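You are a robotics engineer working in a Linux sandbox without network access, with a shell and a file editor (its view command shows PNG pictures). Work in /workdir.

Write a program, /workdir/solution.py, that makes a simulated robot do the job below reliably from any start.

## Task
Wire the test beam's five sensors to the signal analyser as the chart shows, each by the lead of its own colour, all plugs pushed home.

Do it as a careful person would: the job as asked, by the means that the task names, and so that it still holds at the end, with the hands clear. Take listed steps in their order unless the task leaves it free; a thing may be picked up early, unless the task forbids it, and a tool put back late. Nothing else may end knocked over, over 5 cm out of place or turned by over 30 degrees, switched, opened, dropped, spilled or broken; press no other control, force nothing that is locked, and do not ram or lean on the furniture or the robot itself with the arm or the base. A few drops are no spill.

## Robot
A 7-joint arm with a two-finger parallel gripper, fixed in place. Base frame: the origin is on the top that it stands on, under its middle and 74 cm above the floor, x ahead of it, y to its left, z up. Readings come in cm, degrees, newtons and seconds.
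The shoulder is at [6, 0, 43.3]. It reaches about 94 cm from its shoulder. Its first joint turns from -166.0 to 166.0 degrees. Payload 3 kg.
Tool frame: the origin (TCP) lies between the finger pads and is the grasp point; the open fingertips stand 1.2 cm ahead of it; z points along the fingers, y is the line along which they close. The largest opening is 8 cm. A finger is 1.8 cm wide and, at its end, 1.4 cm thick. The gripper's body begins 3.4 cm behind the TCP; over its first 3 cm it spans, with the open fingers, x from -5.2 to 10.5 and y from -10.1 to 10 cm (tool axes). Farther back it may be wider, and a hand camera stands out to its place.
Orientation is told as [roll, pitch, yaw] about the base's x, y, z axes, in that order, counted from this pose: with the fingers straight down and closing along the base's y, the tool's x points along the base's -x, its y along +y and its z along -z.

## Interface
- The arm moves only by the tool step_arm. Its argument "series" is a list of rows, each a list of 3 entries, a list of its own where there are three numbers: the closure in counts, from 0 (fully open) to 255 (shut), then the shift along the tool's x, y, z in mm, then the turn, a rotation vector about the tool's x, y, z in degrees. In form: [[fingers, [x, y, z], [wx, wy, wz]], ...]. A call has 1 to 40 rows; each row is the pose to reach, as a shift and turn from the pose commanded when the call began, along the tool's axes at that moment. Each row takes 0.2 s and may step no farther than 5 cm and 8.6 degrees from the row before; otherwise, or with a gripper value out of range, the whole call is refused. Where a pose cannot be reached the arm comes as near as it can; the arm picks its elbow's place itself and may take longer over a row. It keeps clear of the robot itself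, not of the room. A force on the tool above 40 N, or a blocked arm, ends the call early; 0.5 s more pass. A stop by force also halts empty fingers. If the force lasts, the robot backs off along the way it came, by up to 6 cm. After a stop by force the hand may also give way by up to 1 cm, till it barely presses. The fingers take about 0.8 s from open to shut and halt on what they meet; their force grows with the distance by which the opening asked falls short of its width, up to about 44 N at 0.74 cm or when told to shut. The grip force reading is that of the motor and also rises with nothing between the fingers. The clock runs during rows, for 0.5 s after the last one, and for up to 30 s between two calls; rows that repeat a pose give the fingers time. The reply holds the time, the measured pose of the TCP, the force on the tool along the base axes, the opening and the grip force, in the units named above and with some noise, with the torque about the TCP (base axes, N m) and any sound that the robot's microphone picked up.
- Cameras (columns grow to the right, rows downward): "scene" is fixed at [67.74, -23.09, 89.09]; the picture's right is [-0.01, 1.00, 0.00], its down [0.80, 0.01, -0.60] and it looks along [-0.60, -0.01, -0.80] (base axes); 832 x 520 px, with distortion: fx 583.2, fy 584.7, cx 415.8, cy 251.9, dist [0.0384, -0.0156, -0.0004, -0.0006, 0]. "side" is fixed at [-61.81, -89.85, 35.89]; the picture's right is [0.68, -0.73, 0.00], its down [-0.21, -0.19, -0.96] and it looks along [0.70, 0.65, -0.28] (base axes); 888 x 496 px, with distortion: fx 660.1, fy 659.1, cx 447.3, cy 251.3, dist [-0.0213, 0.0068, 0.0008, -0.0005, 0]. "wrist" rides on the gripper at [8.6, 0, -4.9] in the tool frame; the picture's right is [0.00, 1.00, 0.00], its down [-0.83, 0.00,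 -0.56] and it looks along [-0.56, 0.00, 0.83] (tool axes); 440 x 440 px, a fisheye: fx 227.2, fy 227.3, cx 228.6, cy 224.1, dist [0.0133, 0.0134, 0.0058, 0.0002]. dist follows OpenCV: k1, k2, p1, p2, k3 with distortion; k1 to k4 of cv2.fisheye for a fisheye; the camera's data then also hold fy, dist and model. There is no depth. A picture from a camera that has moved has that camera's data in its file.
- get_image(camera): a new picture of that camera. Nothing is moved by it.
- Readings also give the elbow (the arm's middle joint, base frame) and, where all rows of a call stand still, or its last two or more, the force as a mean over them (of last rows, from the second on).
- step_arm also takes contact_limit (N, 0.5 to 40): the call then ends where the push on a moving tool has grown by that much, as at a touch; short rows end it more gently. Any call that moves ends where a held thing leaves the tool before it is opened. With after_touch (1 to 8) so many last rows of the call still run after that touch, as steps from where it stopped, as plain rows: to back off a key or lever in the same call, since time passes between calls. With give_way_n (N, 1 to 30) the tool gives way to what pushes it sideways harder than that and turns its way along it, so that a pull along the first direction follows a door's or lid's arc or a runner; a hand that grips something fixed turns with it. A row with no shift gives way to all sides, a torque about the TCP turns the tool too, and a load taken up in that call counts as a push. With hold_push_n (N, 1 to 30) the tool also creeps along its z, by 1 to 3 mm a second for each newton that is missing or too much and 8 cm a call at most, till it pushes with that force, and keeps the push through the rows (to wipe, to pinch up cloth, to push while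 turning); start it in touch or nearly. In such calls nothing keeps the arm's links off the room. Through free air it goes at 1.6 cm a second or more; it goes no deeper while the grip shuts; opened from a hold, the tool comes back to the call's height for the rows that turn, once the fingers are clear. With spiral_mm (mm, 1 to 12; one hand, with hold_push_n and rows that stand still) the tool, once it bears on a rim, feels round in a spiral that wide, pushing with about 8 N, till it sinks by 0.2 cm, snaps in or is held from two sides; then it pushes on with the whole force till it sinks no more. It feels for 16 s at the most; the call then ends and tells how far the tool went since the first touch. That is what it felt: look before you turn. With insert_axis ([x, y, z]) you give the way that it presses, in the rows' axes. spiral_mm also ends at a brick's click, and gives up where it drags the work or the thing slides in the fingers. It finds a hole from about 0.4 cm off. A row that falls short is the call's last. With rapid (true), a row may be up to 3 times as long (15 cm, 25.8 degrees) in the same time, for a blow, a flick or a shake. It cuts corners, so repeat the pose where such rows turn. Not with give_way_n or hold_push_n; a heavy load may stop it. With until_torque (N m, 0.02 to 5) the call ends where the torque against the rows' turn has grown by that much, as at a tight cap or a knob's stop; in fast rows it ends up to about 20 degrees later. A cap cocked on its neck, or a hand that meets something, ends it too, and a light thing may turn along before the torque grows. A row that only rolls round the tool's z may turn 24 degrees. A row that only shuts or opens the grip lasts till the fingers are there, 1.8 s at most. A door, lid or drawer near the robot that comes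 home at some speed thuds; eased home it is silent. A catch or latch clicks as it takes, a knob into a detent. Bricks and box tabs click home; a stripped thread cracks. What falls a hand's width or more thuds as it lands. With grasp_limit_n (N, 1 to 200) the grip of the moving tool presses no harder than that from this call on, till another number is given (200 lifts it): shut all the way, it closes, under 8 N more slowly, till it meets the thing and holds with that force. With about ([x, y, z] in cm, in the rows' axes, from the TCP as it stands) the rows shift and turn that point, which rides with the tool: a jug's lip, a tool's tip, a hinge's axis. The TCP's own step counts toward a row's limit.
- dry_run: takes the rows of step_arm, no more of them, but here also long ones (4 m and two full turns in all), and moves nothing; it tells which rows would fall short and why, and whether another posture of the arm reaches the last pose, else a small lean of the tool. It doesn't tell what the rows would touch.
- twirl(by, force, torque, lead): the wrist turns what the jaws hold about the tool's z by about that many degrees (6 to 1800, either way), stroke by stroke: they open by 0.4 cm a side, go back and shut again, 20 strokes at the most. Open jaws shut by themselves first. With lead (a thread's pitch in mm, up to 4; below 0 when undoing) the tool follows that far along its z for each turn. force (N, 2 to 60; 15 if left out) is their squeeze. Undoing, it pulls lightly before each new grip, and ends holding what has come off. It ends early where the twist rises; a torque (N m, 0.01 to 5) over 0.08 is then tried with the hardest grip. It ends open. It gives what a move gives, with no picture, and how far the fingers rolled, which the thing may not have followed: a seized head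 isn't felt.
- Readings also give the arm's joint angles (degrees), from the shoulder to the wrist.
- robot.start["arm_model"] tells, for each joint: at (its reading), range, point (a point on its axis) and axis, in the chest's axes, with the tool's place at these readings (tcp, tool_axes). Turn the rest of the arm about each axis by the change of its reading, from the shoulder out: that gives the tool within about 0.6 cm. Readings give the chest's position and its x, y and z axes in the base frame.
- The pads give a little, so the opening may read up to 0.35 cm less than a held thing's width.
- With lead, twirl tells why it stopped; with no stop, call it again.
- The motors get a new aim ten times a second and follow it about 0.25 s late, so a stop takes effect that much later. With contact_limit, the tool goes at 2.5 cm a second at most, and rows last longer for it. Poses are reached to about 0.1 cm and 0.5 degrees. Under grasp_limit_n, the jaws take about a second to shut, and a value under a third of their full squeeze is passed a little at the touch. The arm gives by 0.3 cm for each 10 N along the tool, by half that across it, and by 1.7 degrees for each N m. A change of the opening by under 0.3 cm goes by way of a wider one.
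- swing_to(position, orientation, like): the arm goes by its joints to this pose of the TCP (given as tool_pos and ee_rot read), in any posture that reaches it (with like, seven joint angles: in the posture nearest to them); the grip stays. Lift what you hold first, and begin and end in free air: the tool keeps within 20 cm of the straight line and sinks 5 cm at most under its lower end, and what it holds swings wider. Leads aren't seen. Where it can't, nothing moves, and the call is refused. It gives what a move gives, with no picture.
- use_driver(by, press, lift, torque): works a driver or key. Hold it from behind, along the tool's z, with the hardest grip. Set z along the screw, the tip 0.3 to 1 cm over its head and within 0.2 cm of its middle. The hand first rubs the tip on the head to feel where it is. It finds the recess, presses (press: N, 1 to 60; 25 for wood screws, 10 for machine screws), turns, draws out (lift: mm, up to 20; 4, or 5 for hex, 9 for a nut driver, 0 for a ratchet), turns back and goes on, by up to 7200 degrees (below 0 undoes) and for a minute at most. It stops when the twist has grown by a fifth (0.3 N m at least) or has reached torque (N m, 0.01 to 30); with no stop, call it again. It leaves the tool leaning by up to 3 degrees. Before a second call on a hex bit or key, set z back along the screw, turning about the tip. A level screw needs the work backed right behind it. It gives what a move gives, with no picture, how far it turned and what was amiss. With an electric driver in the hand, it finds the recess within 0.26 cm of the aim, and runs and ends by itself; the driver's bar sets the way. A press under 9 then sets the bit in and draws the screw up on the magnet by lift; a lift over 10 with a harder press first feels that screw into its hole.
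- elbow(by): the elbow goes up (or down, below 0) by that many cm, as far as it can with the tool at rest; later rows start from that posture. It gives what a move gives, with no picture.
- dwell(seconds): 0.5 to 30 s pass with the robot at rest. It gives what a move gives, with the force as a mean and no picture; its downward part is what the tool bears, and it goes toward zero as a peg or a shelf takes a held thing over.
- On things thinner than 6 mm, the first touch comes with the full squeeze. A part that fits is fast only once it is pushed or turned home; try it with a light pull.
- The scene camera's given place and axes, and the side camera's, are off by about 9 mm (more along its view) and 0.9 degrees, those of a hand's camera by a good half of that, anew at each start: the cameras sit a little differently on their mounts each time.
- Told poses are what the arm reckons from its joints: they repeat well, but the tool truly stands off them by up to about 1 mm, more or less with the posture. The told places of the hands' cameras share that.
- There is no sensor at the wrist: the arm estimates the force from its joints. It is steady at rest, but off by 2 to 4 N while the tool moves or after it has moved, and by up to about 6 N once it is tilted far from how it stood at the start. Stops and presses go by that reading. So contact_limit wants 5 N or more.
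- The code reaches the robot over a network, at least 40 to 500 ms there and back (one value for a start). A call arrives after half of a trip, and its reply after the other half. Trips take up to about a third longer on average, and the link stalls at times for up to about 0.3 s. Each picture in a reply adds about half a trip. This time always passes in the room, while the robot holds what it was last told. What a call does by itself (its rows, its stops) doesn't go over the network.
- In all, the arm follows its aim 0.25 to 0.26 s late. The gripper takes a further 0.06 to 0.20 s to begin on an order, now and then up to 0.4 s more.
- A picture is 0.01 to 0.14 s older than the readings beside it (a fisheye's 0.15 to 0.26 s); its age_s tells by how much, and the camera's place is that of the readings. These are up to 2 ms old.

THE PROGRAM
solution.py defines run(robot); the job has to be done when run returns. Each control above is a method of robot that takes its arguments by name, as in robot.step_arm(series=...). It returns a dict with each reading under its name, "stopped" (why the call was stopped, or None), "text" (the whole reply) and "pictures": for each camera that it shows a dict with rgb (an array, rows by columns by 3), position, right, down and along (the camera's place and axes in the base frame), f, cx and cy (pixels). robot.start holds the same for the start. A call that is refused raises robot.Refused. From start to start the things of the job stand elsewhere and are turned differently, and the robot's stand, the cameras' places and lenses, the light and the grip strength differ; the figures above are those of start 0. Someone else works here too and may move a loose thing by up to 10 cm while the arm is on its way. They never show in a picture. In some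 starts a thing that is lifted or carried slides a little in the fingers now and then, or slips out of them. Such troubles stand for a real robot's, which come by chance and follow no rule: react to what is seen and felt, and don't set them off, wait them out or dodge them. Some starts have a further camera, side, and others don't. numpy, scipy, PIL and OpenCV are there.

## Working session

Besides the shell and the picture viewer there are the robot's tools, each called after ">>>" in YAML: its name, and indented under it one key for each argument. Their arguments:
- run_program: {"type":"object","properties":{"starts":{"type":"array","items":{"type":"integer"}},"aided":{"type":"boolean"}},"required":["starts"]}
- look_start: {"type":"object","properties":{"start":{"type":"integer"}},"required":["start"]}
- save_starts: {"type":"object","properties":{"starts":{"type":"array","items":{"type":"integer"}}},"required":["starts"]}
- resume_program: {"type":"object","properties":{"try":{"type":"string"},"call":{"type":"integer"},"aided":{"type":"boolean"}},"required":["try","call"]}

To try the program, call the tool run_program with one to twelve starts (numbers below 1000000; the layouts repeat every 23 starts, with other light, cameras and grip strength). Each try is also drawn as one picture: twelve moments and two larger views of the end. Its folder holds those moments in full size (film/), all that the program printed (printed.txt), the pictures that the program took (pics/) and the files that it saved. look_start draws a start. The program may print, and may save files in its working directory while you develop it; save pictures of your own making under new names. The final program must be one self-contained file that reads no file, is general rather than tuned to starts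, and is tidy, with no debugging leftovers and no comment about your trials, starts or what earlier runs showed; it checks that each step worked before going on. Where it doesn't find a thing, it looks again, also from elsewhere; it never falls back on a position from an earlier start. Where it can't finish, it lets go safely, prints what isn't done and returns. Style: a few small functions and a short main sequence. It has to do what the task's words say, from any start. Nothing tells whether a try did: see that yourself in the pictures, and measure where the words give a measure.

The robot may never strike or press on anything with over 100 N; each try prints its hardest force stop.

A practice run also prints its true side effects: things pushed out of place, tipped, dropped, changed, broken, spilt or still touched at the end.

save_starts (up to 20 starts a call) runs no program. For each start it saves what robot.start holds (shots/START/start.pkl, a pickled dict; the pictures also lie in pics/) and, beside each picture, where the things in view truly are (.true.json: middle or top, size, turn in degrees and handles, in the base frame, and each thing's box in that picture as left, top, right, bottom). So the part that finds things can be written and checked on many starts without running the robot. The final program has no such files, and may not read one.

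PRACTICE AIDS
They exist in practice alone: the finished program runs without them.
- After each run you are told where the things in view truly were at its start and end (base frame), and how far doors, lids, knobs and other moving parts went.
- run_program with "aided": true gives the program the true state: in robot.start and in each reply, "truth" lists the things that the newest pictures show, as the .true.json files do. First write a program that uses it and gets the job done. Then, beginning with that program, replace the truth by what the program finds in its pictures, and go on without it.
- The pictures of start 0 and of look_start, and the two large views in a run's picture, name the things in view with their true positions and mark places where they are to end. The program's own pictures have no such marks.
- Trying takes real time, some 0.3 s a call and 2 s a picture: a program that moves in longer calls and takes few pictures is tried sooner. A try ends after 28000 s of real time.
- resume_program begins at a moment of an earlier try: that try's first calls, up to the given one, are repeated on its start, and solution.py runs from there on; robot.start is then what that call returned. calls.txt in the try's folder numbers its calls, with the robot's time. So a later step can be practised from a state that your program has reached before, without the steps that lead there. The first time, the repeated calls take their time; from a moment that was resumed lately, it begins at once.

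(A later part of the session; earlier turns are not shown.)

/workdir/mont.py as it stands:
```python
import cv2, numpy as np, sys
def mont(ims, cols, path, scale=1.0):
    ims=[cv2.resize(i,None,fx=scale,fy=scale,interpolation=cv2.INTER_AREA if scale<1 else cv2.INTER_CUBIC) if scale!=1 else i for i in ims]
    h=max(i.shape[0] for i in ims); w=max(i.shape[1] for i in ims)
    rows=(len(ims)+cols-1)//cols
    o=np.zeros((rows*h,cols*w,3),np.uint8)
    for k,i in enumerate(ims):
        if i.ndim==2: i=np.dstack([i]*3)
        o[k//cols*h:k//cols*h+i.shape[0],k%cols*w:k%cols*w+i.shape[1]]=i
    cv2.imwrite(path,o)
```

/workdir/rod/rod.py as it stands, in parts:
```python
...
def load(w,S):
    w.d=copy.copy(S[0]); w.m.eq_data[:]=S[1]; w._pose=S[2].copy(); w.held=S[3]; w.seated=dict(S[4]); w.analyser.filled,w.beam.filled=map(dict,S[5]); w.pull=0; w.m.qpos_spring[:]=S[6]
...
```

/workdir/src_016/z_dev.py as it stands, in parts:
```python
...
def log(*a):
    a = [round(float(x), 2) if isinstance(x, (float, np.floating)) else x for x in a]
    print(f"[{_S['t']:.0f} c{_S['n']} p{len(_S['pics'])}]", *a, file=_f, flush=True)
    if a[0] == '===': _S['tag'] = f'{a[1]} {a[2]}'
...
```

```bash
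cd /workdir && cat sm.sh && cut -c1-230 runs/016_start0/log.txt
```

```text
for d in "$@"; do echo "== $d"; grep -E "TROUBLE|NOTE|spiral|===|CRASH|pushed.*False" $d/log.txt | sed 's/ c[0-9]* p/ p/; s/  */ /g; s/TROUBLE/!/; s/the [a-z]* plug/plug/; s/step_arm stopped in//' | cut -c1-${W:-70} | awk '{printf "%s | ", $0} END{print ""}' | cut -c1-${N:-2500}; done
[23 c14 p4] chart [ 38.38  -7.44 -11.25] [2 3 1 6 4] [0.9  0.9  0.9  0.9  0.91] [0.72 0.74 0.6  0.73 0.67]
[38 c20 p6] survey [ 0.23 -0.55  0.14 -0.29  0.31  0.05] [ 23.14 -26.22   5.25 -88.5 ] [ 22.43   3.46   5.67 -89.93] [ 38.38  -7.44 -11.25] {'red': 1, 'yellow': 2, 'green': 0, 'blue': 5, 'white': 3} {'red': 0, 'yellow': 1, 'green'
[38 c20 p6] === green 0
[44 c23 p7] plugs green [array([  1.9 , -18.42,  91.5 ,   0.82]), array([ -2.  , -18.42,  92.25,   0.82])]
[44 c23 p7] options [(2.9659727, array([  1.9 , -18.42,  91.5 ]), (0, 45, 0)), (1.295533, array([ -2.  , -18.42,  92.25]), (0, 45, 0))]
[51 c26 p8] close [ -2.  -18.8  90. ] 0.92 (0, 45, 0)
[51 c26 p8] under [0.3 0.  0. ] 0.07
[59 c29 p8] down -0.01
[60 c30 p8] gripped -0.01 1.26
[62 c31 p8] azimuth 0.0 0.5
[62 c31 p8] spot [ -0.26 -43.81 230.  ]
[87 c37 p9] socket [ 22.88 -16.23   5.25] [-0.02  0.05  0.  ] 1.26
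[87 c38 p10] above [ 22.36 -16.26  16.94   1.63 -44.9    0.07] [([10.9, -23.3, 7.1], None, 20.0), ([21.4, -16.3, 16.2], 1, None), ([0.3, -40.8, 0.7], 90, None)]
[96 c41 p10] pushed [ 0.1  -0.04 -1.15] [0.7, 0.2, 0.9] True
[104 c45 p11] after [ 13.9  -41.04  25.9  -59.1  -44.9   -0.  ] [([10.6, -22.6, 4.0], None, 10.5), ([22.9, -16.3, 6.5], 1, None), ([0.2, -40.5, 0.7], 90, None)]
[104 c45 p11] === green 0
[112 c49 p12] plugs green [array([  0.1 , -40.5 , 237.  ,   0.93]), array([  8.37, -18.7 , 261.  ,   0.59]), array([ 26.12, -10.9 , 232.5 ,   0.57])]
[112 c49 p12] options [(0.00014693059, array([  0.1, -40.5, 237. ]), (0, 45, 0))]
[123 c52 p12] flattened [-0.03  0.07 -0.05]
[127 c56 p13] close [  0.05 -40.32 237.  ] 0.94 (0, 45, 0)
[127 c56 p13] under [ 0. -0. -0.] 0.0
[135 c59 p13] down -0.03
[137 c60 p13] gripped -0.03 1.28
[138 c61 p13] azimuth 20.0 0.5
[151 c65 p14] socket [22.43  3.46  5.67] [-0.03 -0.01  0.  ] 1.26
[151 c66 p15] above [ 21.89   3.24  17.41  19.95 -45.1    0.35] [([22.6, -7.5, 10.2], None, 20.9), ([22.9, -16.3, 6.5], 1, None), ([21.1, 2.9, 16.6], 1, None)]
[160 c69 p15] pushed [ 0.05 -0.04 -1.13] [-2.8, 0.4, 3.7] True
[168 c73 p16] after [ 13.77 -40.89  26.11 -59.56 -44.9   -0.14] [([24.6, -8.0, 5.9], None, 11.4), ([22.9, -16.3, 6.5], 1, None), ([22.5, 3.4, 6.9], 1, None)]
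[168 c73 p16] === red 0
[177 c77 p17] plugs red [array([ -5.15, -18.32,  93.75,   0.78]), array([ -8.93, -18.35,  94.5 ,   0.78])]
[177 c77 p17] options [(2.6434152, array([ -5.15, -18.32,  93.75]), (0, 45, 0)), (1.0276079, array([ -8.93, -18.35,  94.5 ]), (0, 45, 0))]
[183 c80 p18] close [ -8.83 -18.75  90.  ] 0.92 (0, 45, 0)
[183 c80 p18] under [-0. -0. -0.] 0.0
[191 c83 p18] down -0.01
[192 c84 p18] gripped -0.01 1.26
[194 c85 p18] azimuth -10.0 0.39
[194 c85 p18] spot [ -1.06 -44.27 225.  ]
[219 c91 p19] socket [ 22.98 -20.23   5.25] [-0.03  0.04  0.  ] 1.26
[219 c92 p20] above [ 22.23 -20.17  16.81  -8.74 -45.     0.14] [([10.4, -27.3, 7.2], None, 19.9), ([21.3, -20.1, 16.1], 1, None), ([-1.3, -44.7, 0.7], 90, None)]
[228 c95 p20] pushed [ 0.07 -0.02 -1.19] [1.2, 0.0, 0.8] True
[235 c99 p21] after [ 13.95 -41.02  25.88 -59.48 -45.1    0.28] [([10.2, -26.5, 3.6], None, 10.5), ([23.0, -20.2, 6.6], 2, None), ([-1.3, -44.7, 0.7], 90, None)]
[235 c99 p21] === red 0
[243 c103 p22] plugs red [array([ -1.48, -44.85, 236.25,   0.88]), array([ 26.5 , -16.15, 261.75,   0.56])]
[243 c103 p22] options [(0.04772003, array([ -1.48, -44.85, 236.25]), (0, 45, 0))]
[254 c106 p22] flattened [ 0.01 -0.06 -0.02]
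[259 c110 p23] close [ -1.05 -44.72 230.25] 0.91 (0, 45, 0)
[259 c110 p23] under [ 0. -0. -0.] 0.0
[266 c113 p23] down -0.02
[268 c114 p23] gripped -0.02 1.26
[269 c115 p23] azimuth 20.0 0.5
[281 c119 p24] socket [22.42 13.06  5.67] [-0.04 -0.02  0.  ] 1.26
[281 c120 p25] above [ 21.97  12.76  17.29  19.89 -45.1    0.21] [([22.5, -5.8, 13.1], None, 20.7), ([23.0, -20.2, 6.6], 2, None), ([21.1, 12.4, 16.5], 0, None)]
[291 c123 p25] pushed [ 0.07  0.03 -1.15] [-0.9, 2.1, 0.9] True
[299 c127 p26] after [ 13.95 -41.03  25.89 -59.11 -44.9    0.21] [([23.5, -5.8, 8.0], None, 11.4), ([23.0, -20.2, 6.6], 2, None), ([22.4, 13.0, 7.0], 2, None)]
[299 c127 p26] === yellow 0
[306 c130 p27] plugs yellow [array([ -3.8 , -58.92, 183.75,   0.84]), array([ -3.78, -62.85, 183.75,   0.81])]
[306 c130 p27] options [(2.654143, array([ -3.8 , -58.92, 183.75]), (0, 45, 0)), (0.5409563, array([ -3.78, -62.85, 183.75]), (0, 45, 0))]
[312 c133 p28] close [ -3.73 -62.82 180.  ] 0.92 (0, 45, 0)
[312 c133 p28] under [-0. -0. -0.] 0.01
[320 c136 p28] down -0.02
[321 c137 p28] gripped -0.02 1.26
[323 c138 p28] azimuth -30.0 0.2
[323 c138 p28] spot [ -1.42 -44.79 220.  ]
[345 c144 p29] socket [ 23.09 -24.23   5.25] [-0.05  0.05  0.  ] 1.26
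[345 c145 p30] above [ 22.51 -23.93  16.92 -28.36 -44.9   -0.14] [([10.3, -26.7, 6.9], None, 20.1), ([21.7, -23.5, 16.3], 1, None), ([-4.6, -40.7, 0.7], 90, None)]
[354 c148 p30] pushed [ 0.11 -0.06 -1.24] [2.8, 1.9, 1.5] True
[361 c152 p31] after [ 14.05 -41.07  25.97 -58.81 -45.1    0.21] [([10.0, -25.8, 3.7], None, 10.5), ([23.1, -24.2, 6.5], 2, None), ([-4.6, -40.6, 0.7], 90, None)]
[361 c152 p31] === yellow 0
[368 c155 p32] plugs yellow [array([ -4.8 , -40.7 , 227.25,   0.89]), array([ 25.47, -14.2 , 229.5 ,   0.55])]
[368 c155 p32] options [(0.027267875, array([ -4.8 , -40.7 , 227.25]), (0, 45, 0))]
[379 c158 p32] flattened [ 0.05 -0.03  0.02]
[383 c162 p33] close [ -4.7  -40.57 225.75] 0.92 (0, 45, 0)
[383 c162 p33] under [ 0. -0. -0.] 0.0
[391 c165 p33] down -0.01
[392 c166 p33] gripped -0.01 1.26
[394 c167 p33] azimuth 15.0 0.45
[406 c171 p34] socket [22.42  8.26  5.67] [-0.04 -0.02  0.  ] 1.26
[406 c172 p35] above [ 21.85   8.03  17.43  14.97 -45.2    0.42] [([22.4, -10.3, 13.1], None, 20.8), ([23.1, -24.2, 6.5], 2, None), ([21.0, 7.8, 16.7], 0, None)]
[415 c175 p35] pushed [ 0.08  0.02 -1.1 ] [-1.8, -0.4, 2.8] True
[424 c179 p36] after [ 13.78 -40.88  26.11 -59.23 -45.    -0.07] [([22.9, -10.2, 7.8], None, 11.3), ([23.1, -24.2, 6.5], 2, None), ([22.5, 8.2, 6.9], 2, None)]
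[424 c179 p36] === white 0
[430 c182 p37] plugs white [array([  4.72, -20.45,  95.25,   0.73]), array([  6.47, -20.75,  96.  ,   0.73]), array([  8.07, -28.17, 288.75,   0.66]), array([  9.17, -31.4 , 108.75,   0.65]), array([ 10.3 , -36.45,  93.  ,   0.64]
[430 c182 p37] options [(4.6284034555157945, array([  4.72, -20.45,  95.25]), (0, 45, 0)), (8.344438789993532, array([  6.47, -20.75,  96.  ]), (-20, 45, 0))]
[437 c185 p38] close [  4.8  -20.22  92.25] 0.74 (0, 45, 0)
[437 c185 p38] under [0.3  0.01 0.  ] 0.34
[438 c186 p38] rake [  4.72 -20.45  95.25] [  6.55 -30.06   1.24 170.25   0.     0.  ] [-6.9   1.19  0.  ] 0.21
[450 c190 p38] down 0.01
[455 c192 p38] TROUBLE plug_next_end the white plug was hemmed in
[458 c194 p39] after [ -0.45 -28.97  17.98 170.4    0.1    0.2 ] [([3.4, -32.9, 0.3], None, 0.7), ([1.8, -19.8, 0.7], 90, None), ([6.7, -20.6, 0.7], 90, None)]
[458 c194 p39] === white 1
[462 c197 p40] plugs white [array([  1.67, -19.8 ,  76.5 ,   0.87]), array([  6.82, -21.4 , 280.5 ,   0.86]), array([ -0.38, -28.07, 257.25,   0.67]), array([  0.4 , -24.87,  75.75,   0.66]), array([  7.6 , -26.05,  99.  ,   0.65]
[462 c197 p40] options [(0.034027867, array([  1.67, -19.8 ,  76.5 ]), (0, 45, 0)), (5.007276, array([  6.82, -21.4 , 280.5 ]), (-40, -20, 0))]
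[474 c200 p40] flattened [ 0.04  0.02 -0.03]
[478 c204 p41] close [  1.77 -19.65  76.5 ] 0.93 (0, 45, 0)
[478 c204 p41] under [-0.  0. -0.] 0.01
[486 c207 p41] down -0.0
[488 c208 p41] gripped -0.0 1.26
[489 c209 p41] azimuth -10.0 0.4
[489 c209 p41] spot [  1.9  -43.14 215.  ]
[514 c215 p42] socket [ 23.19 -28.22   5.25] [-0.02  0.06  0.  ] 1.26
[514 c216 p43] above [ 22.51 -28.13  16.84  -8.53 -45.    -0.07] [([14.2, -26.2, 6.9], None, 19.8), ([21.6, -28.0, 16.0], 1, None), ([4.2, -39.7, 0.7], 90, None)]
[523 c219 p43] pushed [ 0.09 -0.06 -0.99] [-0.3, 0.5, -0.6] True
[530 c223 p44] after [ 14.11 -41.13  26.04 -58.86 -45.2   -0.14] [([13.9, -25.6, 4.1], None, 10.5), ([23.2, -28.3, 6.5], 1, None), ([4.3, -39.7, 0.7], 90, None)]
[530 c223 p44] === white 0
[538 c227 p45] plugs white [array([  4.22, -39.62, 234.  ,   0.91]), array([ 13.6 , -17.15,  85.5 ,   0.69]), array([ 13.45, -18.6 ,  88.5 ,   0.68]), array([  7.7 , -34.9 ,  53.25,   0.66]), array([ 10.22, -31.05,  60.  ,   0.66]
[538 c227 p45] options [(0.0, array([  4.22, -39.62, 234.  ]), (0, 45, 0))]
[544 c230 p46] close [  4.2  -39.62 234.  ] 0.94 (0, 45, 0)
[544 c230 p46] under [ 0. -0. -0.] 0.0
[552 c233 p46] down -0.04
[554 c234 p46] gripped -0.04 1.26
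[555 c235 p46] azimuth 20.0 0.5
[568 c239 p47] socket [22.44 -6.14  5.67] [-0.09 -0.04  0.  ] 1.26
[568 c240 p48] above [ 21.84  -6.37  17.36  19.92 -45.1    0.28] [([23.0, -19.0, 10.4], None, 20.7), ([23.2, -28.3, 6.5], 1, None), ([21.0, -6.7, 16.6], 1, None)]
[577 c243 p48] pushed [ 0.03 -0.02 -0.73] [-2.7, 0.7, 2.1] False
[580 c245 p49] stuck [ 23.15  -5.91  10.5   20.   -45.     0.  ] [([24.8, -20.8, 8.1], None, 13.8), ([23.2, -28.3, 6.5], 1, None), ([22.3, -6.2, 9.7], 4, None)]
[590 c248 p49] pushed [ 0.05 -0.01 -0.85] [-2.5, 2.7, 2.0] False
[593 c250 p50] stuck [ 23.14  -5.82  10.49  19.81 -45.4   -0.21] [([24.9, -20.7, 8.1], None, 13.8), ([23.2, -28.3, 6.5], 1, None), ([22.3, -6.2, 9.7], 4, None)]
[604 c253 p50] pushed [ 0.06 -0.03 -0.83] [-2.5, 1.5, 2.4] False
[607 c255 p51] stuck [ 23.13  -5.89  10.42  19.79 -45.2    0.21] [([24.9, -20.8, 8.1], None, 13.8), ([23.2, -28.3, 6.5], 1, None), ([22.3, -6.2, 9.7], 4, None)]
[618 c258 p51] pushed [ 0.07 -0.02 -0.78] [-3.3, 1.7, 0.2] False
[621 c260 p52] stuck [ 23.15  -5.9   10.54  19.91 -45.1   -0.21] [([24.8, -20.8, 8.1], None, 13.9), ([23.2, -28.3, 6.5], 1, None), ([22.3, -6.2, 9.8], 4, None)]
[632 c263 p52] pushed [ 0.04 -0.01 -0.84] [-1.4, 2.3, 2.7] False
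[634 c265 p53] stuck [ 23.15  -5.86  10.41  20.   -44.8   -0.  ] [([24.9, -20.8, 8.1], None, 13.7), ([23.2, -28.3, 6.5], 1, None), ([22.3, -6.2, 9.6], 5, None)]
[634 c265 p53] TROUBLE plug_next_end a plug did not go into its socket
[657 c273 p54] after [  5.54 -40.61  17.95 214.97  45.4    0.07] [([18.9, -36.6, 4.4], None, 10.5), ([23.2, -28.3, 6.5], 1, None), ([1.9, -42.5, 0.7], 90, None)]
[657 c273 p54] === white 1
[662 c277 p55] plugs white [array([  1.87, -42.45, 211.5 ,   0.91]), array([ 23.1 , -41.8 ,   3.  ,   0.69]), array([ 19.95, -41.85, 178.5 ,   0.68]), array([ 16.15, -41.57, 174.75,   0.67]), array([ 10.15, -40.9 ,  -6.75,   0.66]
[662 c277 p55] options [(0.0, array([  1.87, -42.45, 211.5 ]), (0, 45, 0)), (7.212306811999433, array([ 23.1, -41.8,   3. ]), (60, 20, 10))]
[673 c280 p55] flattened [-0.03  0.02 -0.03]
[677 c284 p56] close [  2.07 -42.62 220.5 ] 0.93 (0, 45, 0)
[677 c284 p56] under [ 0. -0. -0.] 0.0
[685 c287 p56] down -0.0
[687 c288 p56] gripped -0.0 1.26
[688 c289 p56] azimuth 20.0 0.5
[701 c293 p57] socket [22.44 -6.14  5.67] [-0.08 -0.    0.  ] 1.26
[701 c294 p58] above [ 21.79  -6.38  17.4   20.   -45.4   -0.  ] [([23.2, -17.6, 10.2], None, 20.7), ([23.2, -28.3, 6.5], 1, None), ([21.0, -6.7, 16.7], 1, None)]
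[710 c297 p58] pushed [ 0.08 -0.05 -0.79] [0.4, 0.9, 1.1] False
[713 c299 p59] stuck [ 23.14  -5.86  10.44  19.9  -44.9   -0.  ] [([25.1, -18.8, 7.7], None, 13.7), ([23.2, -28.3, 6.5], 1, None), ([22.3, -6.2, 9.7], 2, None)]
[724 c302 p59] pushed [ 0.04 -0.03 -0.83] [1.6, -1.2, 2.4] False
[726 c304 p60] stuck [ 23.17  -5.87  10.47  19.98 -44.9   -0.28] [([25.3, -18.9, 7.7], None, 13.7), ([23.2, -28.3, 6.5], 1, None), ([22.3, -6.2, 9.7], 2, None)]
[737 c307 p60] pushed [ 0.08 -0.05 -0.82] [-2.1, 0.4, 1.0] False
[740 c309 p61] stuck [ 23.14  -5.84  10.44  19.7  -44.9    0.  ] [([25.3, -18.7, 7.6], None, 13.7), ([23.2, -28.3, 6.5], 1, None), ([22.3, -6.2, 9.7], 2, None)]
[751 c312 p61] pushed [ 0.06 -0.04 -0.73] [-3.4, 0.1, 3.3] False
[754 c314 p62] stuck [ 23.15  -5.85  10.48  20.2  -45.1    0.  ] [([25.3, -18.8, 7.7], None, 13.7), ([23.2, -28.3, 6.5], 1, None), ([22.3, -6.2, 9.7], 2, None)]
[765 c317 p62] pushed [ 0.08 -0.02 -0.83] [-3.3, -0.7, 0.4] False
[768 c319 p63] stuck [ 23.25  -5.87  10.41  19.77 -45.    -0.07] [([25.4, -18.8, 7.6], None, 13.6), ([23.2, -28.3, 6.5], 0, None), ([22.4, -6.2, 9.7], 2, None)]
[768 c319 p63] TROUBLE plug_next_end a plug did not go into its socket
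[791 c328 p64] after [  5.47 -40.58  18.   214.65  44.8    0.35] [([18.6, -37.0, 4.7], None, 10.4), ([23.2, -28.3, 6.5], 0, None), ([2.1, -42.9, 0.7], 90, None)]
[791 c328 p64] === white 2
[797 c332 p65] plugs white [array([  2.05, -42.9 , 236.25,   0.92]), array([ 19.95, -42.45, 175.5 ,   0.67]), array([ 21.45, -42.55, 177.75,   0.67]), array([ 16.65, -42.  , 351.  ,   0.67]), array([ 14.5 , -41.65, 350.25,   0.66]
[797 c332 p65] options [(0.0, array([  2.05, -42.9 , 236.25]), (0, 45, 0))]
[808 c335 p65] flattened [ 0.06  0.04 -0.06]
[813 c339 p66] close [  2.37 -43.   241.5 ] 0.93 (0, 45, 0)
[813 c339 p66] under [ 0. -0. -0.] 0.0
[820 c342 p66] down -0.0
[822 c343 p66] gripped -0.0 1.26
[823 c344 p66] azimuth 20.0 0.5
[836 c348 p67] socket [22.44 -6.14  5.67] [-0.08  0.    0.  ] 1.25
[836 c349 p68] above [ 21.77  -6.46  17.42  20.07 -45.3    0.42] [([23.6, -15.0, 10.3], None, 20.5), ([23.2, -28.1, 6.6], 4, None), ([20.9, -6.8, 16.6], 1, None)]
[845 c352 p68] pushed [ 0.09 -0.05 -0.7 ] [-1.6, 0.8, 2.2] False
[848 c354 p69] stuck [ 23.19  -5.82  10.59  20.07 -44.9   -0.07] [([25.0, -15.5, 7.8], None, 13.8), ([23.2, -28.2, 6.6], 3, None), ([22.4, -6.1, 9.7], 2, None)]
[858 c357 p69] pushed [ 0.08 -0.05 -0.68] [-2.3, 0.2, 1.8] False
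[861 c359 p70] stuck [ 23.19  -5.87  10.64  20.07 -44.9   -0.07] [([25.4, -15.8, 7.4], None, 13.7), ([23.2, -28.2, 6.6], 3, None), ([22.3, -6.2, 9.8], 2, None)]
[872 c362 p70] pushed [ 0.11 -0.03 -0.72] [-1.4, 1.0, 2.3] False
[875 c364 p71] stuck [ 23.14  -5.79  10.55  20.07 -45.4   -0.07] [([25.2, -15.3, 7.5], None, 13.7), ([23.2, -28.2, 6.6], 3, None), ([22.3, -6.1, 9.7], 2, None)]
[886 c367 p71] pushed [ 0.04 -0.05 -0.72] [-1.3, 1.4, 2.6] False
[888 c369 p72] stuck [ 23.15  -5.83  10.53  20.07 -44.9   -0.07] [([25.3, -15.6, 7.4], None, 13.7), ([23.2, -28.2, 6.6], 3, None), ([22.3, -6.2, 9.7], 4, None)]
[899 c372 p72] pushed [ 0.09  0.01 -0.47] [-1.9, 0.5, 3.3] False
[902 c374 p73] stuck [ 23.16  -5.8   10.72  20.24 -45.2   -0.14] [([25.3, -15.6, 7.5], None, 13.9), ([23.2, -28.2, 6.6], 2, None), ([22.3, -6.2, 9.9], 2, None)]
[902 c374 p73] TROUBLE plug_next_end a plug did not go into its socket
[925 c383 p74] after [  5.5  -40.65  17.99 214.96  45.1   -0.14] [([18.8, -37.3, 5.2], None, 10.4), ([23.2, -28.2, 6.6], 2, None), ([4.8, -43.1, 0.7], 90, None)]
[925 c383 p74] === white 3
[931 c387 p75] plugs white [array([  4.8 , -43.02, 267.  ,   0.91]), array([ 20.95, -43.32, 346.5 ,   0.68]), array([ 15.45, -41.35, 333.  ,   0.68]), array([ 11.95, -39.67, 154.5 ,   0.68]), array([ 13.72, -40.47, 332.25,   0.68]
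[931 c387 p75] options [(2.0, array([  4.8 , -43.02, 267.  ]), (-20, 45, 0)), (7.3955124246334645, array([ 20.95, -43.32, 346.5 ]), (120, 20, 0))]
[937 c390 p76] close [ 19.1 -45.3 168. ] 0.66 None
[937 c390 p76] TROUBLE plug_next_end the white plug is not where it was
[940 c392 p77] after [ 20.75 -44.69  17.96 106.7   20.2    0.  ] [([18.8, -37.3, 5.2], None, 10.4), ([23.2, -28.2, 6.6], 2, None), ([4.8, -43.1, 0.7], 90, None)]
[940 c392 p77] === white 4
[960 c397 p77] NOTE step_arm None ['heard: pop']
[964 c398 p77] azimuth -10.0 0.4
[964 c398 p77] spot [  1.9  -43.14 215.  ]
[984 c404 p78] socket [ 23.19 -28.22   5.25] [-0.04  0.05  0.  ] 1.26
[984 c405 p79] above [ 22.58 -28.06  16.94  -8.21 -44.9    0.21] [([15.0, -36.9, 6.2], None, 19.6), ([21.7, -28.0, 15.9], 5, None), ([3.4, -51.5, 0.7], 90, None)]
[993 c408 p79] pushed [ 0.07 -0.05 -0.83] [-0.8, 0.9, 0.8] True
[1000 c412 p80] after [ 13.99 -40.91  26.03 -59.3  -45.1    0.  ] [([12.7, -36.9, 3.0], None, 10.4), ([23.3, -28.2, 6.5], 1, None), ([3.5, -51.7, 0.7], 90, None)]
[1000 c412 p80] === white 0
[1005 c414 p80] CRASH Traceback (most recent call last):
  File "solution.py", line 1152, in run
    try: _run(_Robot(robot))
         ~~~~^^^^^^^^^^^^^^^
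  File "solution.py", line 1116, in run
    _r0(robot)
    ~~~^^^^^^^
  File "solution.py", line 1104, in run
    wire(bench)
    ~~~~^^^^^^^
  File "solution.py", line 1093, in wire
    failures[colour] = 0 if attempt(bench, plug_next_end, colour, failures[colour]) else failures[colour] + 1
                            ~~~~~~~^^^^^^^^^^^^^^^^^^^^^^^^^^^^^^^^^^^^^^^^^^^^^^^^
  File "solution.py", line 1076, in attempt
    step(bench, *arguments)
    ~~~~^^^^^^^^^^^^^^^^^^^
  File "solution.py", line 1051, in plug_next_end
    drop = take_plug(bench, colour, failures)
  File "solution.py", line 841, in take_plug
    view, plugs = bench.loose_plugs(colour)
                  ~~~~~~~~~~~~~~~~~^^^^^^^^
  File "solution.py", line 666, in loose_plugs
    for view in self.table_views():
                ~~~~~~~~~~~~~~~~^^
  File "solution.py", line 658, in table_views
    self.table = self.arm.look()
                 ~~~~~~~~~~~~~^^
  File "solution.py", line 509, in look
    self.call(self.robot.dwell, seconds=.5)
    ~~~~~~~~~^^^^^^^^^^^^^^^^^^^^^^^^^^^^^^
  File "solution.py", line 438, in call
    self.reply = control(**arguments)
                 ~~~~~~~^^^^^^^^^^^^^
  File "solution.py", line 1131, in call
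    if _S['t'] > LIMIT: raise SystemError('time limit')
                        ^^^^^^^^^^^^^^^^^^^^^^^^^^^^^^^
SystemError: time limit

[1005 c414 p80] real 2039.5
```

```bash
cd /workdir && cat v5.py v8.py; sed -n '236,250p' runs/016_start0/moves.txt | cut -c1-250; python v5.py 20 016_start0:47-50
```

```text
# scene pictures chosen by tag substrings:  v5.py zmax run:first:last ...
import pickle,sys,cv2,numpy as np,itertools
from mont import mont
def crop(p,lo=(-10,-55,0),hi=(38,18,float(sys.argv[1]))):
    P=np.array(list(itertools.product(*zip(lo,hi))),float); A=np.column_stack([p['right'],p['down'],p['along']]); l=(P-p['position'])@A
    uv=l[:,:2]/l[:,2:]*p['f']+[p['cx'],p['cy']]; a=np.maximum(uv.min(0),0).astype(int); b=uv.max(0).astype(int)
    i=p['rgb'][a[1]:b[1],a[0]:b[0],::-1]; k=min(500/i.shape[1],400/i.shape[0]); i=cv2.resize(i,None,fx=k,fy=k,interpolation=cv2.INTER_AREA)
    cv2.putText(i,p['tag'],(5,20),0,.6,(0,255,255),2); return i
I=[]
for a in sys.argv[2:]:
    r,ks=a.split(':'); L=pickle.load(open('runs/'+r+'/log.pkl','rb'))
    for k in ks.split(','):
        if '-' in k: lo,hi=map(int,k.split('-')); I+=[crop(p) for p in L[lo:hi+1] if p['cam']=='scene']
        else:
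            p=L[int(k)]
            if p['cam']=='scene': I.append(crop(p))
            else: i=cv2.resize(p['rgb'][...,::-1],(400,400)); cv2.putText(i,p['tag'],(5,20),0,.6,(0,255,255),2); I.append(i)
mont(I,3,'v/b.png')
# zoom on the rows: v8.py run:tagpart,tagpart ...   (rectified at the sockets' height)
import pickle,sys,cv2,numpy as np
from mont import mont
from base import project
I=[]
for a in sys.argv[1:]:
    r,ks=a.split(':'); L=pickle.load(open('runs/'+r+'/log.pkl','rb'))
    for k in ks.split(','):
        p=L[int(k)] if k.lstrip('-').isdigit() else [p for p in L if k.replace('_',' ') in p['tag']][-1]
        x,y=np.meshgrid(np.arange(10,36,.07),np.arange(-42,18,.07),indexing='ij'); P=np.dstack([x,y,0*x+5.5])
        i=cv2.remap(p['rgb'][...,::-1],project(p,P).astype(np.float32),None,cv2.INTER_CUBIC); cv2.putText(i,r+' '+p['tag'],(5,20),0,.6,(0,255,255),2); I.append(i)
mont(I,2,'v/b.png')
292 dwell {'seconds': 0.5} 701.2 [21.79, -6.38, 17.4] [0.0, -45.4, -160.0] [-1.0, 1.6, -0.7] 1.26 [-94, 19, 79, 166, -43, 65, -170]  
295 step_arm  703.9 [23.22, -5.82, 11.9] [-0.4, -44.8, -159.3] [-0.9, 1.3, -1.4] 1.26 [-72, 33, 53, 160, -56, 64, -159]  
296 step_arm {'contact_limit': 10} 705.9 [23.19, -5.84, 9.96] [0.0, -44.9, -160.1] [-3.4, 1.8, 1.4] 1.26 [-68, 37, 48, 158, -60, 64, -156]  
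297 step_arm {'contact_limit': 17} 710.1 [23.25, -5.9, 8.04] [0.1, -44.8, -160.1] [0.4, 0.9, 1.1] 1.26 [-65, 41, 44, 156, -63, 63, -154] stopped in row 18: the force on the tool changed by as much as was asked; the commanded pose now lies on the row'
298 step_arm {'contact_limit': 25} 712.9 [23.14, -5.86, 10.44] [0.0, -44.9, -160.1] [-1.6, 0.4, -1.1] 1.26 [-68, 36, 49, 158, -59, 64, -157]  
300 step_arm {'contact_limit': 8} 716.4 [21.21, -5.84, 9.13] [-0.4, -44.8, -159.7] [-1.1, 0.3, 2.1] 1.26 [-67, 37, 45, 160, -63, 62, -154]  
301 step_arm {'contact_limit': 8} 720.8 [23.22, -5.87, 8.97] [0.3, -45.4, -160.2] [-0.9, 0.1, -0.7] 1.26 [-66, 39, 45, 156, -61, 64, -155]  
302 step_arm {'contact_limit': 17} 723.6 [23.21, -5.88, 8.0] [0.3, -44.8, -160.2] [1.6, -1.2, 2.4] 1.26 [-65, 41, 43, 156, -63, 63, -154] stopped in row 11: the force on the tool changed by as much as was asked; the commanded pose now lies on the row
303 step_arm {'contact_limit': 25} 726.5 [23.17, -5.87, 10.47] [0.4, -44.9, -160.3] [-2.3, 0.9, -1.4] 1.26 [-68, 36, 48, 158, -59, 63, -156]  
305 step_arm {'contact_limit': 8} 730.0 [23.08, -7.84, 9.07] [0.1, -45.4, -160.0] [-1.1, 2.6, -1.5] 1.26 [-67, 37, 44, 156, -62, 63, -158]  
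306 step_arm {'contact_limit': 8} 734.4 [23.2, -5.87, 9.06] [-0.2, -44.7, -159.8] [-1.2, 2.2, -1.5] 1.26 [-66, 39, 45, 157, -61, 63, -155]  
307 step_arm {'contact_limit': 17} 737.3 [23.25, -5.9, 8.01] [-0.2, -45.1, -159.7] [-2.1, 0.4, 1.0] 1.26 [-64, 41, 43, 156, -63, 63, -154] stopped in row 11: the force on the tool changed by as much as was asked; the commanded pose now lies on the ro
308 step_arm {'contact_limit': 25} 740.2 [23.14, -5.84, 10.44] [0.0, -44.9, -160.3] [-2.8, 0.7, -1.7] 1.26 [-68, 35, 48, 158, -58, 63, -157]  
310 step_arm {'contact_limit': 8} 743.7 [25.19, -5.84, 9.08] [-0.1, -45.0, -159.8] [-1.5, -0.4, 0.0] 1.26 [-64, 39, 46, 154, -59, 64, -156]  
311 step_arm {'contact_limit': 8} 748.1 [23.21, -5.82, 9.05] [-0.1, -44.9, -159.8] [-1.7, 0.8, -1.7] 1.26 [-65, 38, 45, 157, -61, 63, -155]  
```

View /workdir/v/b.png

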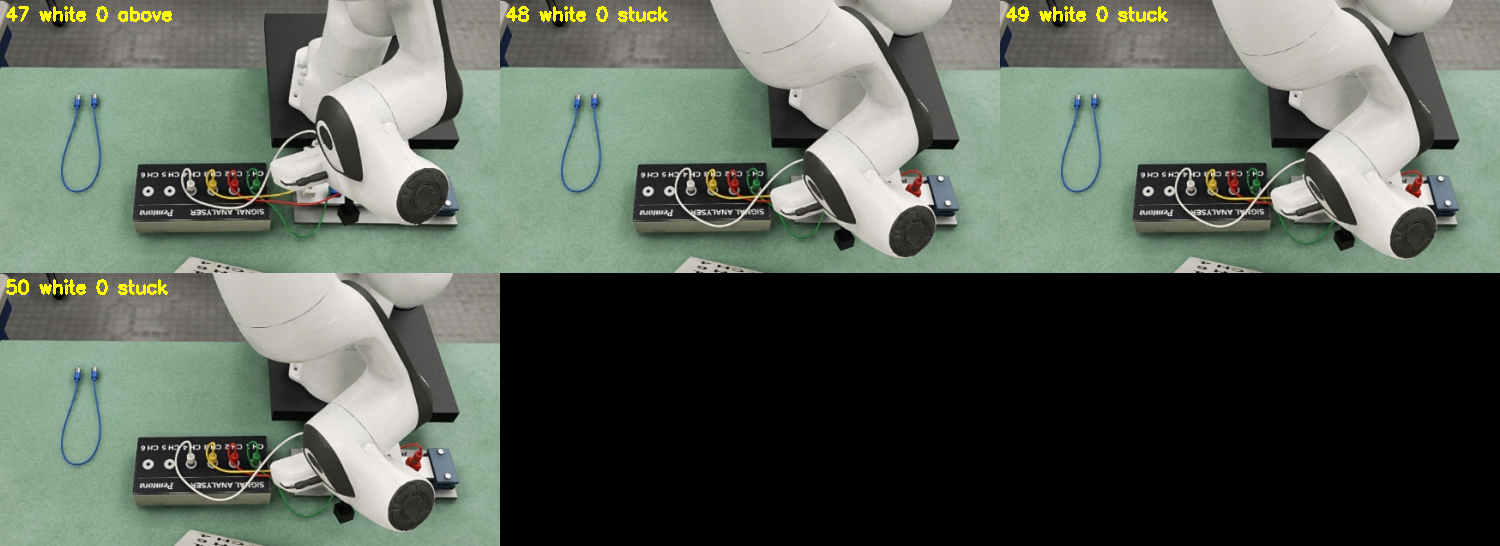

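```bash
cd /workdir && cat > v9.py <<'E'
# enlarged wrist pictures: v9.py run:k,k ...
import pickle,sys,cv2,numpy as np
from mont import mont
I=[]
for a in sys.argv[1:]:
    r,ks=a.split(':'); L=pickle.load(open('runs/'+r+'/log.pkl','rb'))
    for k in ks.split(','):
        p=L[int(k)]; i=cv2.resize(p['rgb'][110:400,80:370,::-1],None,fx=2.2,fy=2.2,interpolation=cv2.INTER_CUBIC); cv2.putText(i,r+' '+p['tag'],(5,20),0,.6,(0,255,255),2); I.append(i)
mont(I,3 if len(I)!=4 else 2,'v/b.png')
E
python v9.py 016_start0:46,56,66; sh sm.sh runs/016_start12 runs/016_start2 runs/016_start22
```

```text
== runs/016_start12
[38 p6] === green 0 | [105 p11] === green 0 | [162 p16] === red 0 | [231 p21] === red 0 | [297 p26] === yellow 0 | [360 p31] === yellow 0 | [425 p36] === white 0 | [491 p41] === white 0 | [549 p45] pushed [ 0.12 -0.05 -0.75] [1.2, 0.8, 3.1] False | [563 p46] pushed [ 0.05 -0.03 -0.79] [0.2, 0.7, 3.1] False | [577 p47] pushed [ 0.09 -0.04 -0.78] [-1.5, 0.1, 2.5] False | [591 p48] pushed [ 0.03 -0.04 -0.76] [-0.3, -0.1, 3.9] False | [605 p49] pushed [ 0.05 -0.04 -0.78] [-1.2, -1.8, 2.0] False | [608 p50] ! plug_next_end a plug did not go into its socket | [629 p51] === white 1 | [684 p55] pushed [ 0.05 -0.01 -0.72] [-0.6, 0.7, 2.9] False | [698 p56] pushed [ 0.03 0.01 -0.7 ] [-1.6, -0.1, 3.3] False | [711 p57] pushed [ 0.03 -0.02 -0.72] [-2.3, 0.6, 3.7] False | [725 p58] pushed [ 0.06 0.01 -0.63] [-1.0, 1.0, 4.8] False | [739 p59] pushed [ 0.04 0. -0.73] [-1.6, 1.5, 3.0] False | [742 p60] ! plug_next_end a plug did not go into its socket | [764 p61] === white 2 | [786 p63] ! plug_next_end plug is not where it was | [789 p64] === white 3 | [811 p66] ! plug_next_end plug is not where it was | [813 p67] === white 4 | [834 p67] NOTE step_arm None ['heard: pop'] | [875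 p70] === white 0 | [899 p72] ! plug_next_end plug is not where it was | [901 p73] === white 1 | [924 p75] ! plug_next_end plug is not where it was | [926 p76] === white 2 | [948 p78] ! plug_next_end plug is not where it was | [951 p79] === white 3 | [973 p81] ! plug_next_end plug is not where it was | [975 p82] === blue 0 | [1004 p84] CRASH Traceback (most recent call last): | 
== runs/016_start2
[39 p6] === green 0 | [108 p11] === green 0 | [167 p15] pushed [ 0.05 -0.03 -0.32] [-0.2, 1.9, 2.9] False | [175 p15] NOTE  row 2: it sank and bears again, or is held from two si | [175 p15] spiral [-0.34 0.1 -1.28] True | [183 p16] === red 0 | [245 p21] pushed [ 0.03 -0.05 2.8 ] [-1.9, -1.8, 4.5] False | [256 p22] pushed [-1.14 -0.04 1.27] [-2.3, 1.7, 7.5] False | [265 p23] pushed [ 0.1 -1.72 0.92] [-1.1, -0.6, 2.1] False | [276 p24] pushed [ 1.3 -0.04 -0.06] [2.5, 0.3, 0.4] False | [295 p24] spiral [ 1.73 0.5 -0.14] False | [304 p25] pushed [0.02 1.67 1.9 ] [-0.7, 1.6, 2.1] False | [307 p26] ! plug_next_end a plug did not go into its socket | [327 p27] === red 1 | [393 p31] pushed [ 0.06 -0.1 -0.38] [0.0, 1.6, 2.9] False | [399 p31] NOTE  row 2: it sank and bears again, or is held from two si | [399 p31] spiral [ 0.23 0.15 -1.33] True | [407 p32] === red 0 | [451 p34] ! plug_next_end a pose is out of reach | [452 p34] ! free_hand a pose is out of reach | [453 p34] NOTE step_arm None ['heard: thud'] | [454 p35] === red 1 | [472 p38] ! plug_next_end no loose red plug was found | [472 p39] === red 2 | [486 p42] ! plug_next_end no loose red plug was found | [486 p43] === red 3 | [500 p46] ! plug_next_end no loose red plug was found | [500 p47] === red 4 | [521 p47] NOTE step_arm None ['heard: pop'] | [526 p47] NOTE step_arm None ['heard: pop, pop'] | [546 p49] ! plug_next_end a plug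 was lost on the way | [577 p52] === green 0 | [611 p54] ! plug_next_end plug is not held well | [629 p55] === green 1 | [633 p55] NOTE step_arm None ['heard: thud'] | [663 p57] ! plug_next_end plug is not held well | [682 p58] === green 2 | [728 p60] ! plug_next_end a pose is out of reach | [730 p60] ! free_hand a pose is out of reach | [733 p61] === green 3 | [790 p66] === red 5 | [799 p67] ! plug_next_end plug was hemmed in | [799 p68] === red 6 | [803 p69] ! plug_next_end plug was hemmed in | [803 p70] === red 7 | [807 p71] ! plug_next_end plug was hemmed in | [807 p72] === yellow 0 | [869 p77] === yellow 0 | [887 p79] ! plug_next_end a pose is out of reach | [887 p80] === yellow 1 | [906 p82] ! plug_next_end a pose is out of reach | [906 p83] === yellow 2 | [925 p86] ! plug_next_end no loose yellow plug was found | [925 p87] === yellow 3 | [940 p90] ! plug_next_end no loose yellow plug was found | [940 p91] === yellow 4 | [961 p91] NOTE step_arm None ['heard: pop'] | [1003 p93] CRASH Traceback (most recent call last): | 
== runs/016_start22
[36 p6] === green 0 | [102 p11] === green 0 | [167 p16] === red 0 | [227 p21] pushed [ 0.08 -0.1 2.37] [1.0, -1.5, 0.3] False | [236 p22] pushed [-0.65 -0.01 1.31] [0.7, 0.2, 8.8] False | [245 p23] pushed [ 0.08 -1.25 1.46] [2.2, -0.8, 1.4] False | [256 p24] pushed [ 1.56 -0.12 -0.4 ] [5.2, 0.1, -0.7] False | [274 p24] spiral [ 1.54 -0.5 -0.54] False | [283 p25] pushed [0.06 1.77 1.69] [2.1, -0.3, 2.0] False | [286 p26] ! plug_next_end a plug did not go into its socket | [305 p27] === red 1 | [332 p29] ! plug_next_end a pose is out of reach | [334 p29] ! free_hand a pose is out of reach | [335 p29] NOTE step_arm None ['heard: thud, thud'] | [338 p30] === red 2 | [348 p31] ! plug_next_end a pose is out of reach | [348 p32] === red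 3 | [359 p33] ! plug_next_end a pose is out of reach | [359 p34] === red 4 | [400 p36] ! plug_next_end plug was hemmed in | [402 p37] === red 5 | [414 p38] ! plug_next_end a pose is out of reach | [414 p39] === red 6 | [433 p41] ! plug_next_end plug was hemmed in | [436 p42] === red 7 | [458 p44] ! plug_next_end plug was hemmed in | [460 p45] === red 8 | [475 p46] ! plug_next_end a pose is out of reach | [475 p47] === red 9 | [486 p48] ! plug_next_end a pose is out of reach | [486 p49] === yellow 0 | [549 p54] === yellow 0 | [611 p59] === white 0 | [633 p61] ! plug_next_end plug is not held well | [649 p62] === white 1 | [717 p67] === white 0 | [751 p69] NOTE  row 1: the force on the tool passed its limit at 40 N  | [784 p72] === blue 0 | [846 p77] === blue 0 | 
```

View /workdir/v/b.png

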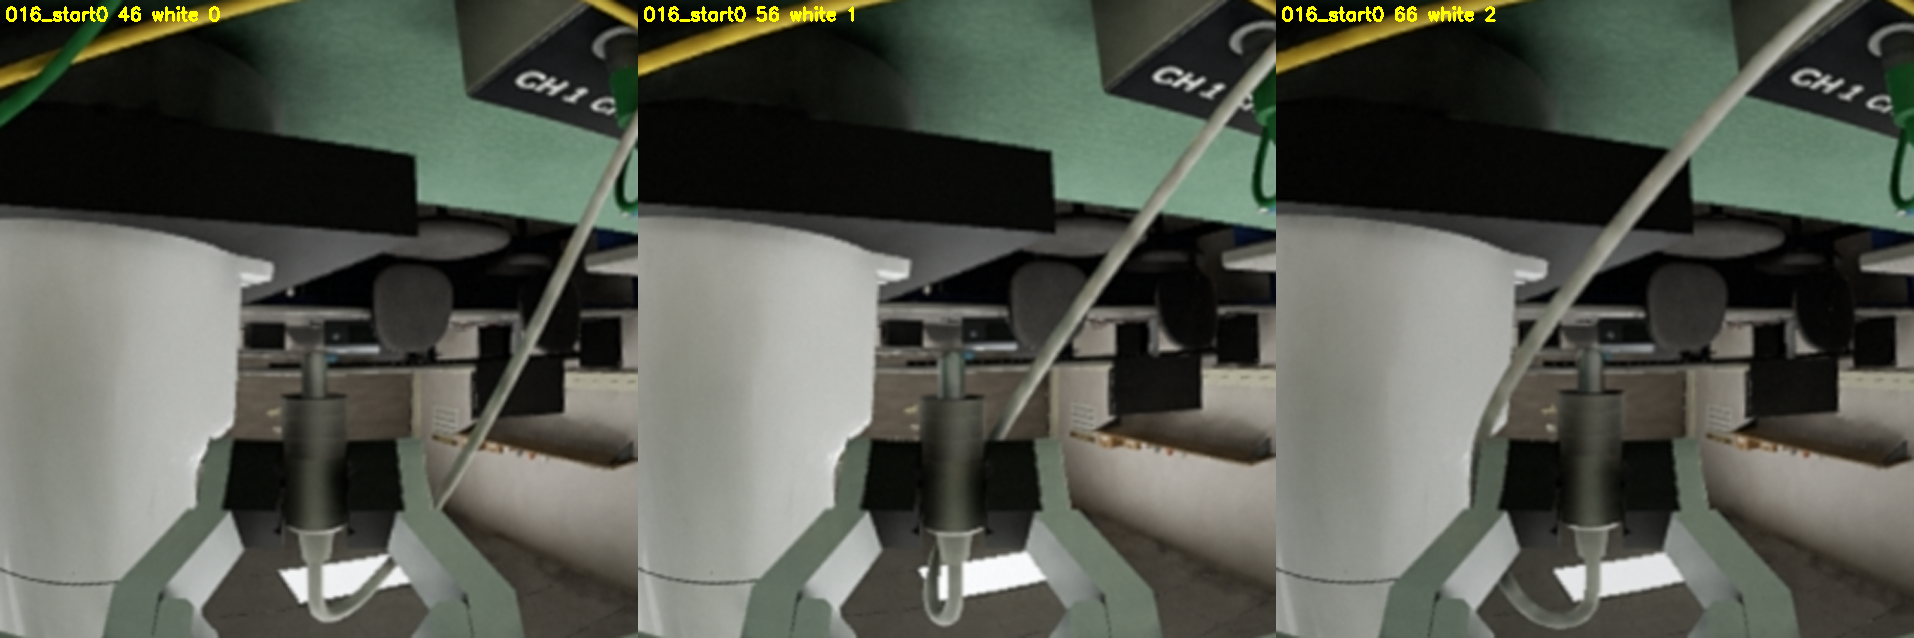

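```bash
cd /workdir && sed -i 's/\[110:400,80:370,::-1\],None,fx=2.2,fy=2.2/[0:180,80:370,::-1],None,fx=2.4,fy=2.4/; s/3 if len(I)!=4 else 2/2/' v9.py && python v9.py 016_start0:46,56 016_start12:43,53 016_start2:20,14 016_start22:20,70; grep -E "above|socket " runs/016_start2/log.txt runs/016_start22/log.txt | cut -c1-220 | head -30
```

```text
runs/016_start2/log.txt:[90 c37 p9] socket [ 22.4  -15.71   5.27] [-0.06 -0.02  0.  ] 1.26
runs/016_start2/log.txt:[90 c38 p10] above [ 21.66 -15.69  16.98   1.14 -44.9   -0.14] [([11.0, -28.3, 8.8], None, 19.9), ([20.7, -15.6, 16.1], 1, None), ([3.4, -48.9, 1.2], 77, None)]
runs/016_start2/log.txt:[158 c65 p14] socket [22.51  3.26  5.69] [-0.06  0.02  0.  ] 1.29
runs/016_start2/log.txt:[158 c66 p15] above [ 21.98   3.23  17.31  -0.24 -45.1    0.14] [([23.6, -7.8, 10.6], None, 20.9), ([22.4, -15.6, 6.5], 1, None), ([21.4, 3.2, 16.6], 2, None)]
runs/016_start2/log.txt:[240 c96 p20] socket [ 22.34 -15.76   5.27] None 1.26
runs/016_start2/log.txt:[240 c97 p21] above [ 21.63 -15.72  16.92  -8.39 -45.1   -0.21] [([8.4, -22.8, 7.4], None, 19.8), ([20.7, -15.5, 16.0], 1, None), ([-5.6, -39.1, 0.7], 90, None)]
runs/016_start2/log.txt:[384 c153 p30] socket [ 22.36 -19.81   5.27] None 1.29
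runs/016_start2/log.txt:[384 c154 p31] above [ 21.63 -19.73  16.9   -8.34 -45.     0.14] [([12.1, -23.6, 6.5], None, 20.1), ([20.7, -19.5, 16.3], 1, None), ([0.0, -40.0, 0.7], 90, None)]
runs/016_start2/log.txt:[546 c228 p48] socket [ 22.36 -19.81   5.27] None 1.29
runs/016_start2/log.txt:[546 c229 p49] above [ 21.62 -19.72  16.85  -8.49 -45.3   -0.21] [([14.8, -21.1, 6.2], None, 19.8), ([20.7, -19.5, 16.1], 2, None), ([7.7, -37.6, 0.9], 98, None)]
runs/016_start2/log.txt:[772 c325 p64] socket [22.51  3.26  5.69] [-0.06  0.05  0.  ] 1.26
runs/016_start2/log.txt:[772 c326 p65] above [ 21.93   3.2   17.34  -0.35 -44.8    0.35] [([23.0, 0.7, 8.1], None, 20.9), ([28.8, -2.9, 0.8], 87, None), ([20.9, 3.2, 16.7], 1, None)]
runs/016_start2/log.txt:[851 c363 p75] socket [ 22.34 -19.82   5.27] [0.07 0.06 0.  ] 1.26
runs/016_start2/log.txt:[851 c364 p76] above [ 21.63 -19.81  16.89   1.83 -45.2    0.07] [([3.5, -21.3, 9.1], None, 20.0), ([20.7, -19.8, 16.1], 1, None), ([-13.8, -25.3, -5.1], 12, None)]
runs/016_start2/log.txt:[986 c421 p92] socket [ 22.34 -19.82   5.27] [0.11 0.06 0.  ] 1.26
runs/016_start2/log.txt:[986 c422 p93] above [ 21.67 -19.67  16.91   1.46 -45.1    0.14] [([12.7, -21.0, 6.3], None, 19.7), ([20.7, -19.6, 16.0], 1, None), ([-1.1, -33.4, 0.7], 90, None)]
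runs/016_start22/log.txt:[85 c37 p9] socket [ 23.07 -14.52   5.29] [ 0.01 -0.01  0.  ] 1.29
runs/016_start22/log.txt:[85 c38 p10] above [ 22.25 -14.49  16.86   1.1  -45.1   -0.  ] [([11.5, -21.4, 6.8], None, 19.9), ([21.4, -14.5, 16.1], 1, None), ([1.6, -39.0, 0.7], 90, None)]
runs/016_start22/log.txt:[149 c65 p14] socket [22.45  3.44  5.66] [ 0.   -0.07  0.  ] 1.29
runs/016_start22/log.txt:[149 c66 p15] above [ 21.91   3.12  17.37  29.81 -44.9    0.5 ] [([24.4, -7.4, 10.6], None, 21.0), ([23.1, -14.5, 6.5], 0, None), ([21.2, 2.7, 16.8], 1, None)]
runs/016_start22/log.txt:[220 c94 p20] socket [ 23.09 -14.53   5.29] None 1.25
runs/016_start22/log.txt:[220 c95 p21] above [ 22.43 -14.39  16.93  -8.89 -45.    -0.21] [([11.3, -23.5, 7.3], None, 19.9), ([21.5, -14.3, 16.1], 1, None), ([1.6, -42.5, 0.7], 90, None)]
runs/016_start22/log.txt:[532 c234 p52] socket [ 23.19 -22.56   5.29] [0.07 0.01 0.  ] 1.29
runs/016_start22/log.txt:[532 c235 p53] above [ 22.5  -22.5   17.04   1.31 -44.7    0.5 ] [([10.1, -27.4, 7.1], None, 20.1), ([21.7, -22.5, 16.3], 0, None), ([-3.7, -42.4, 0.7], 90, None)]
runs/016_start22/log.txt:[593 c261 p57] socket [22.45  8.24  5.66] [-0.03 -0.05  0.  ] 1.29
runs/016_start22/log.txt:[593 c262 p58] above [ 21.91   8.05  17.34  19.73 -45.4    0.07] [([22.7, -9.0, 12.2], None, 21.0), ([23.3, -22.5, 6.5], 0, None), ([21.0, 7.7, 16.7], 1, None)]
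runs/016_start22/log.txt:[701 c308 p65] socket [ 23.27 -26.56   5.29] [0.04 0.05 0.  ] 1.29
runs/016_start22/log.txt:[701 c309 p66] above [ 22.53 -26.36  16.94  -8.55 -45.1    0.35] [([10.1, -28.7, 8.3], None, 20.1), ([0.4, -43.3, 0.7], 90, None), ([21.7, -26.2, 16.2], 1, None)]
runs/016_start22/log.txt:[767 c336 p70] socket [22.44 -6.16  5.66] [-0.01 -0.07  0.  ] 1.29
runs/016_start22/log.txt:[767 c337 p71] above [ 21.81  -6.41  17.31  19.96 -45.2    0.14] [([24.0, -17.8, 10.3], None, 20.5), ([21.0, -6.7, 16.6], 0, None), ([23.3, -26.5, 6.5], 0, None)]
```

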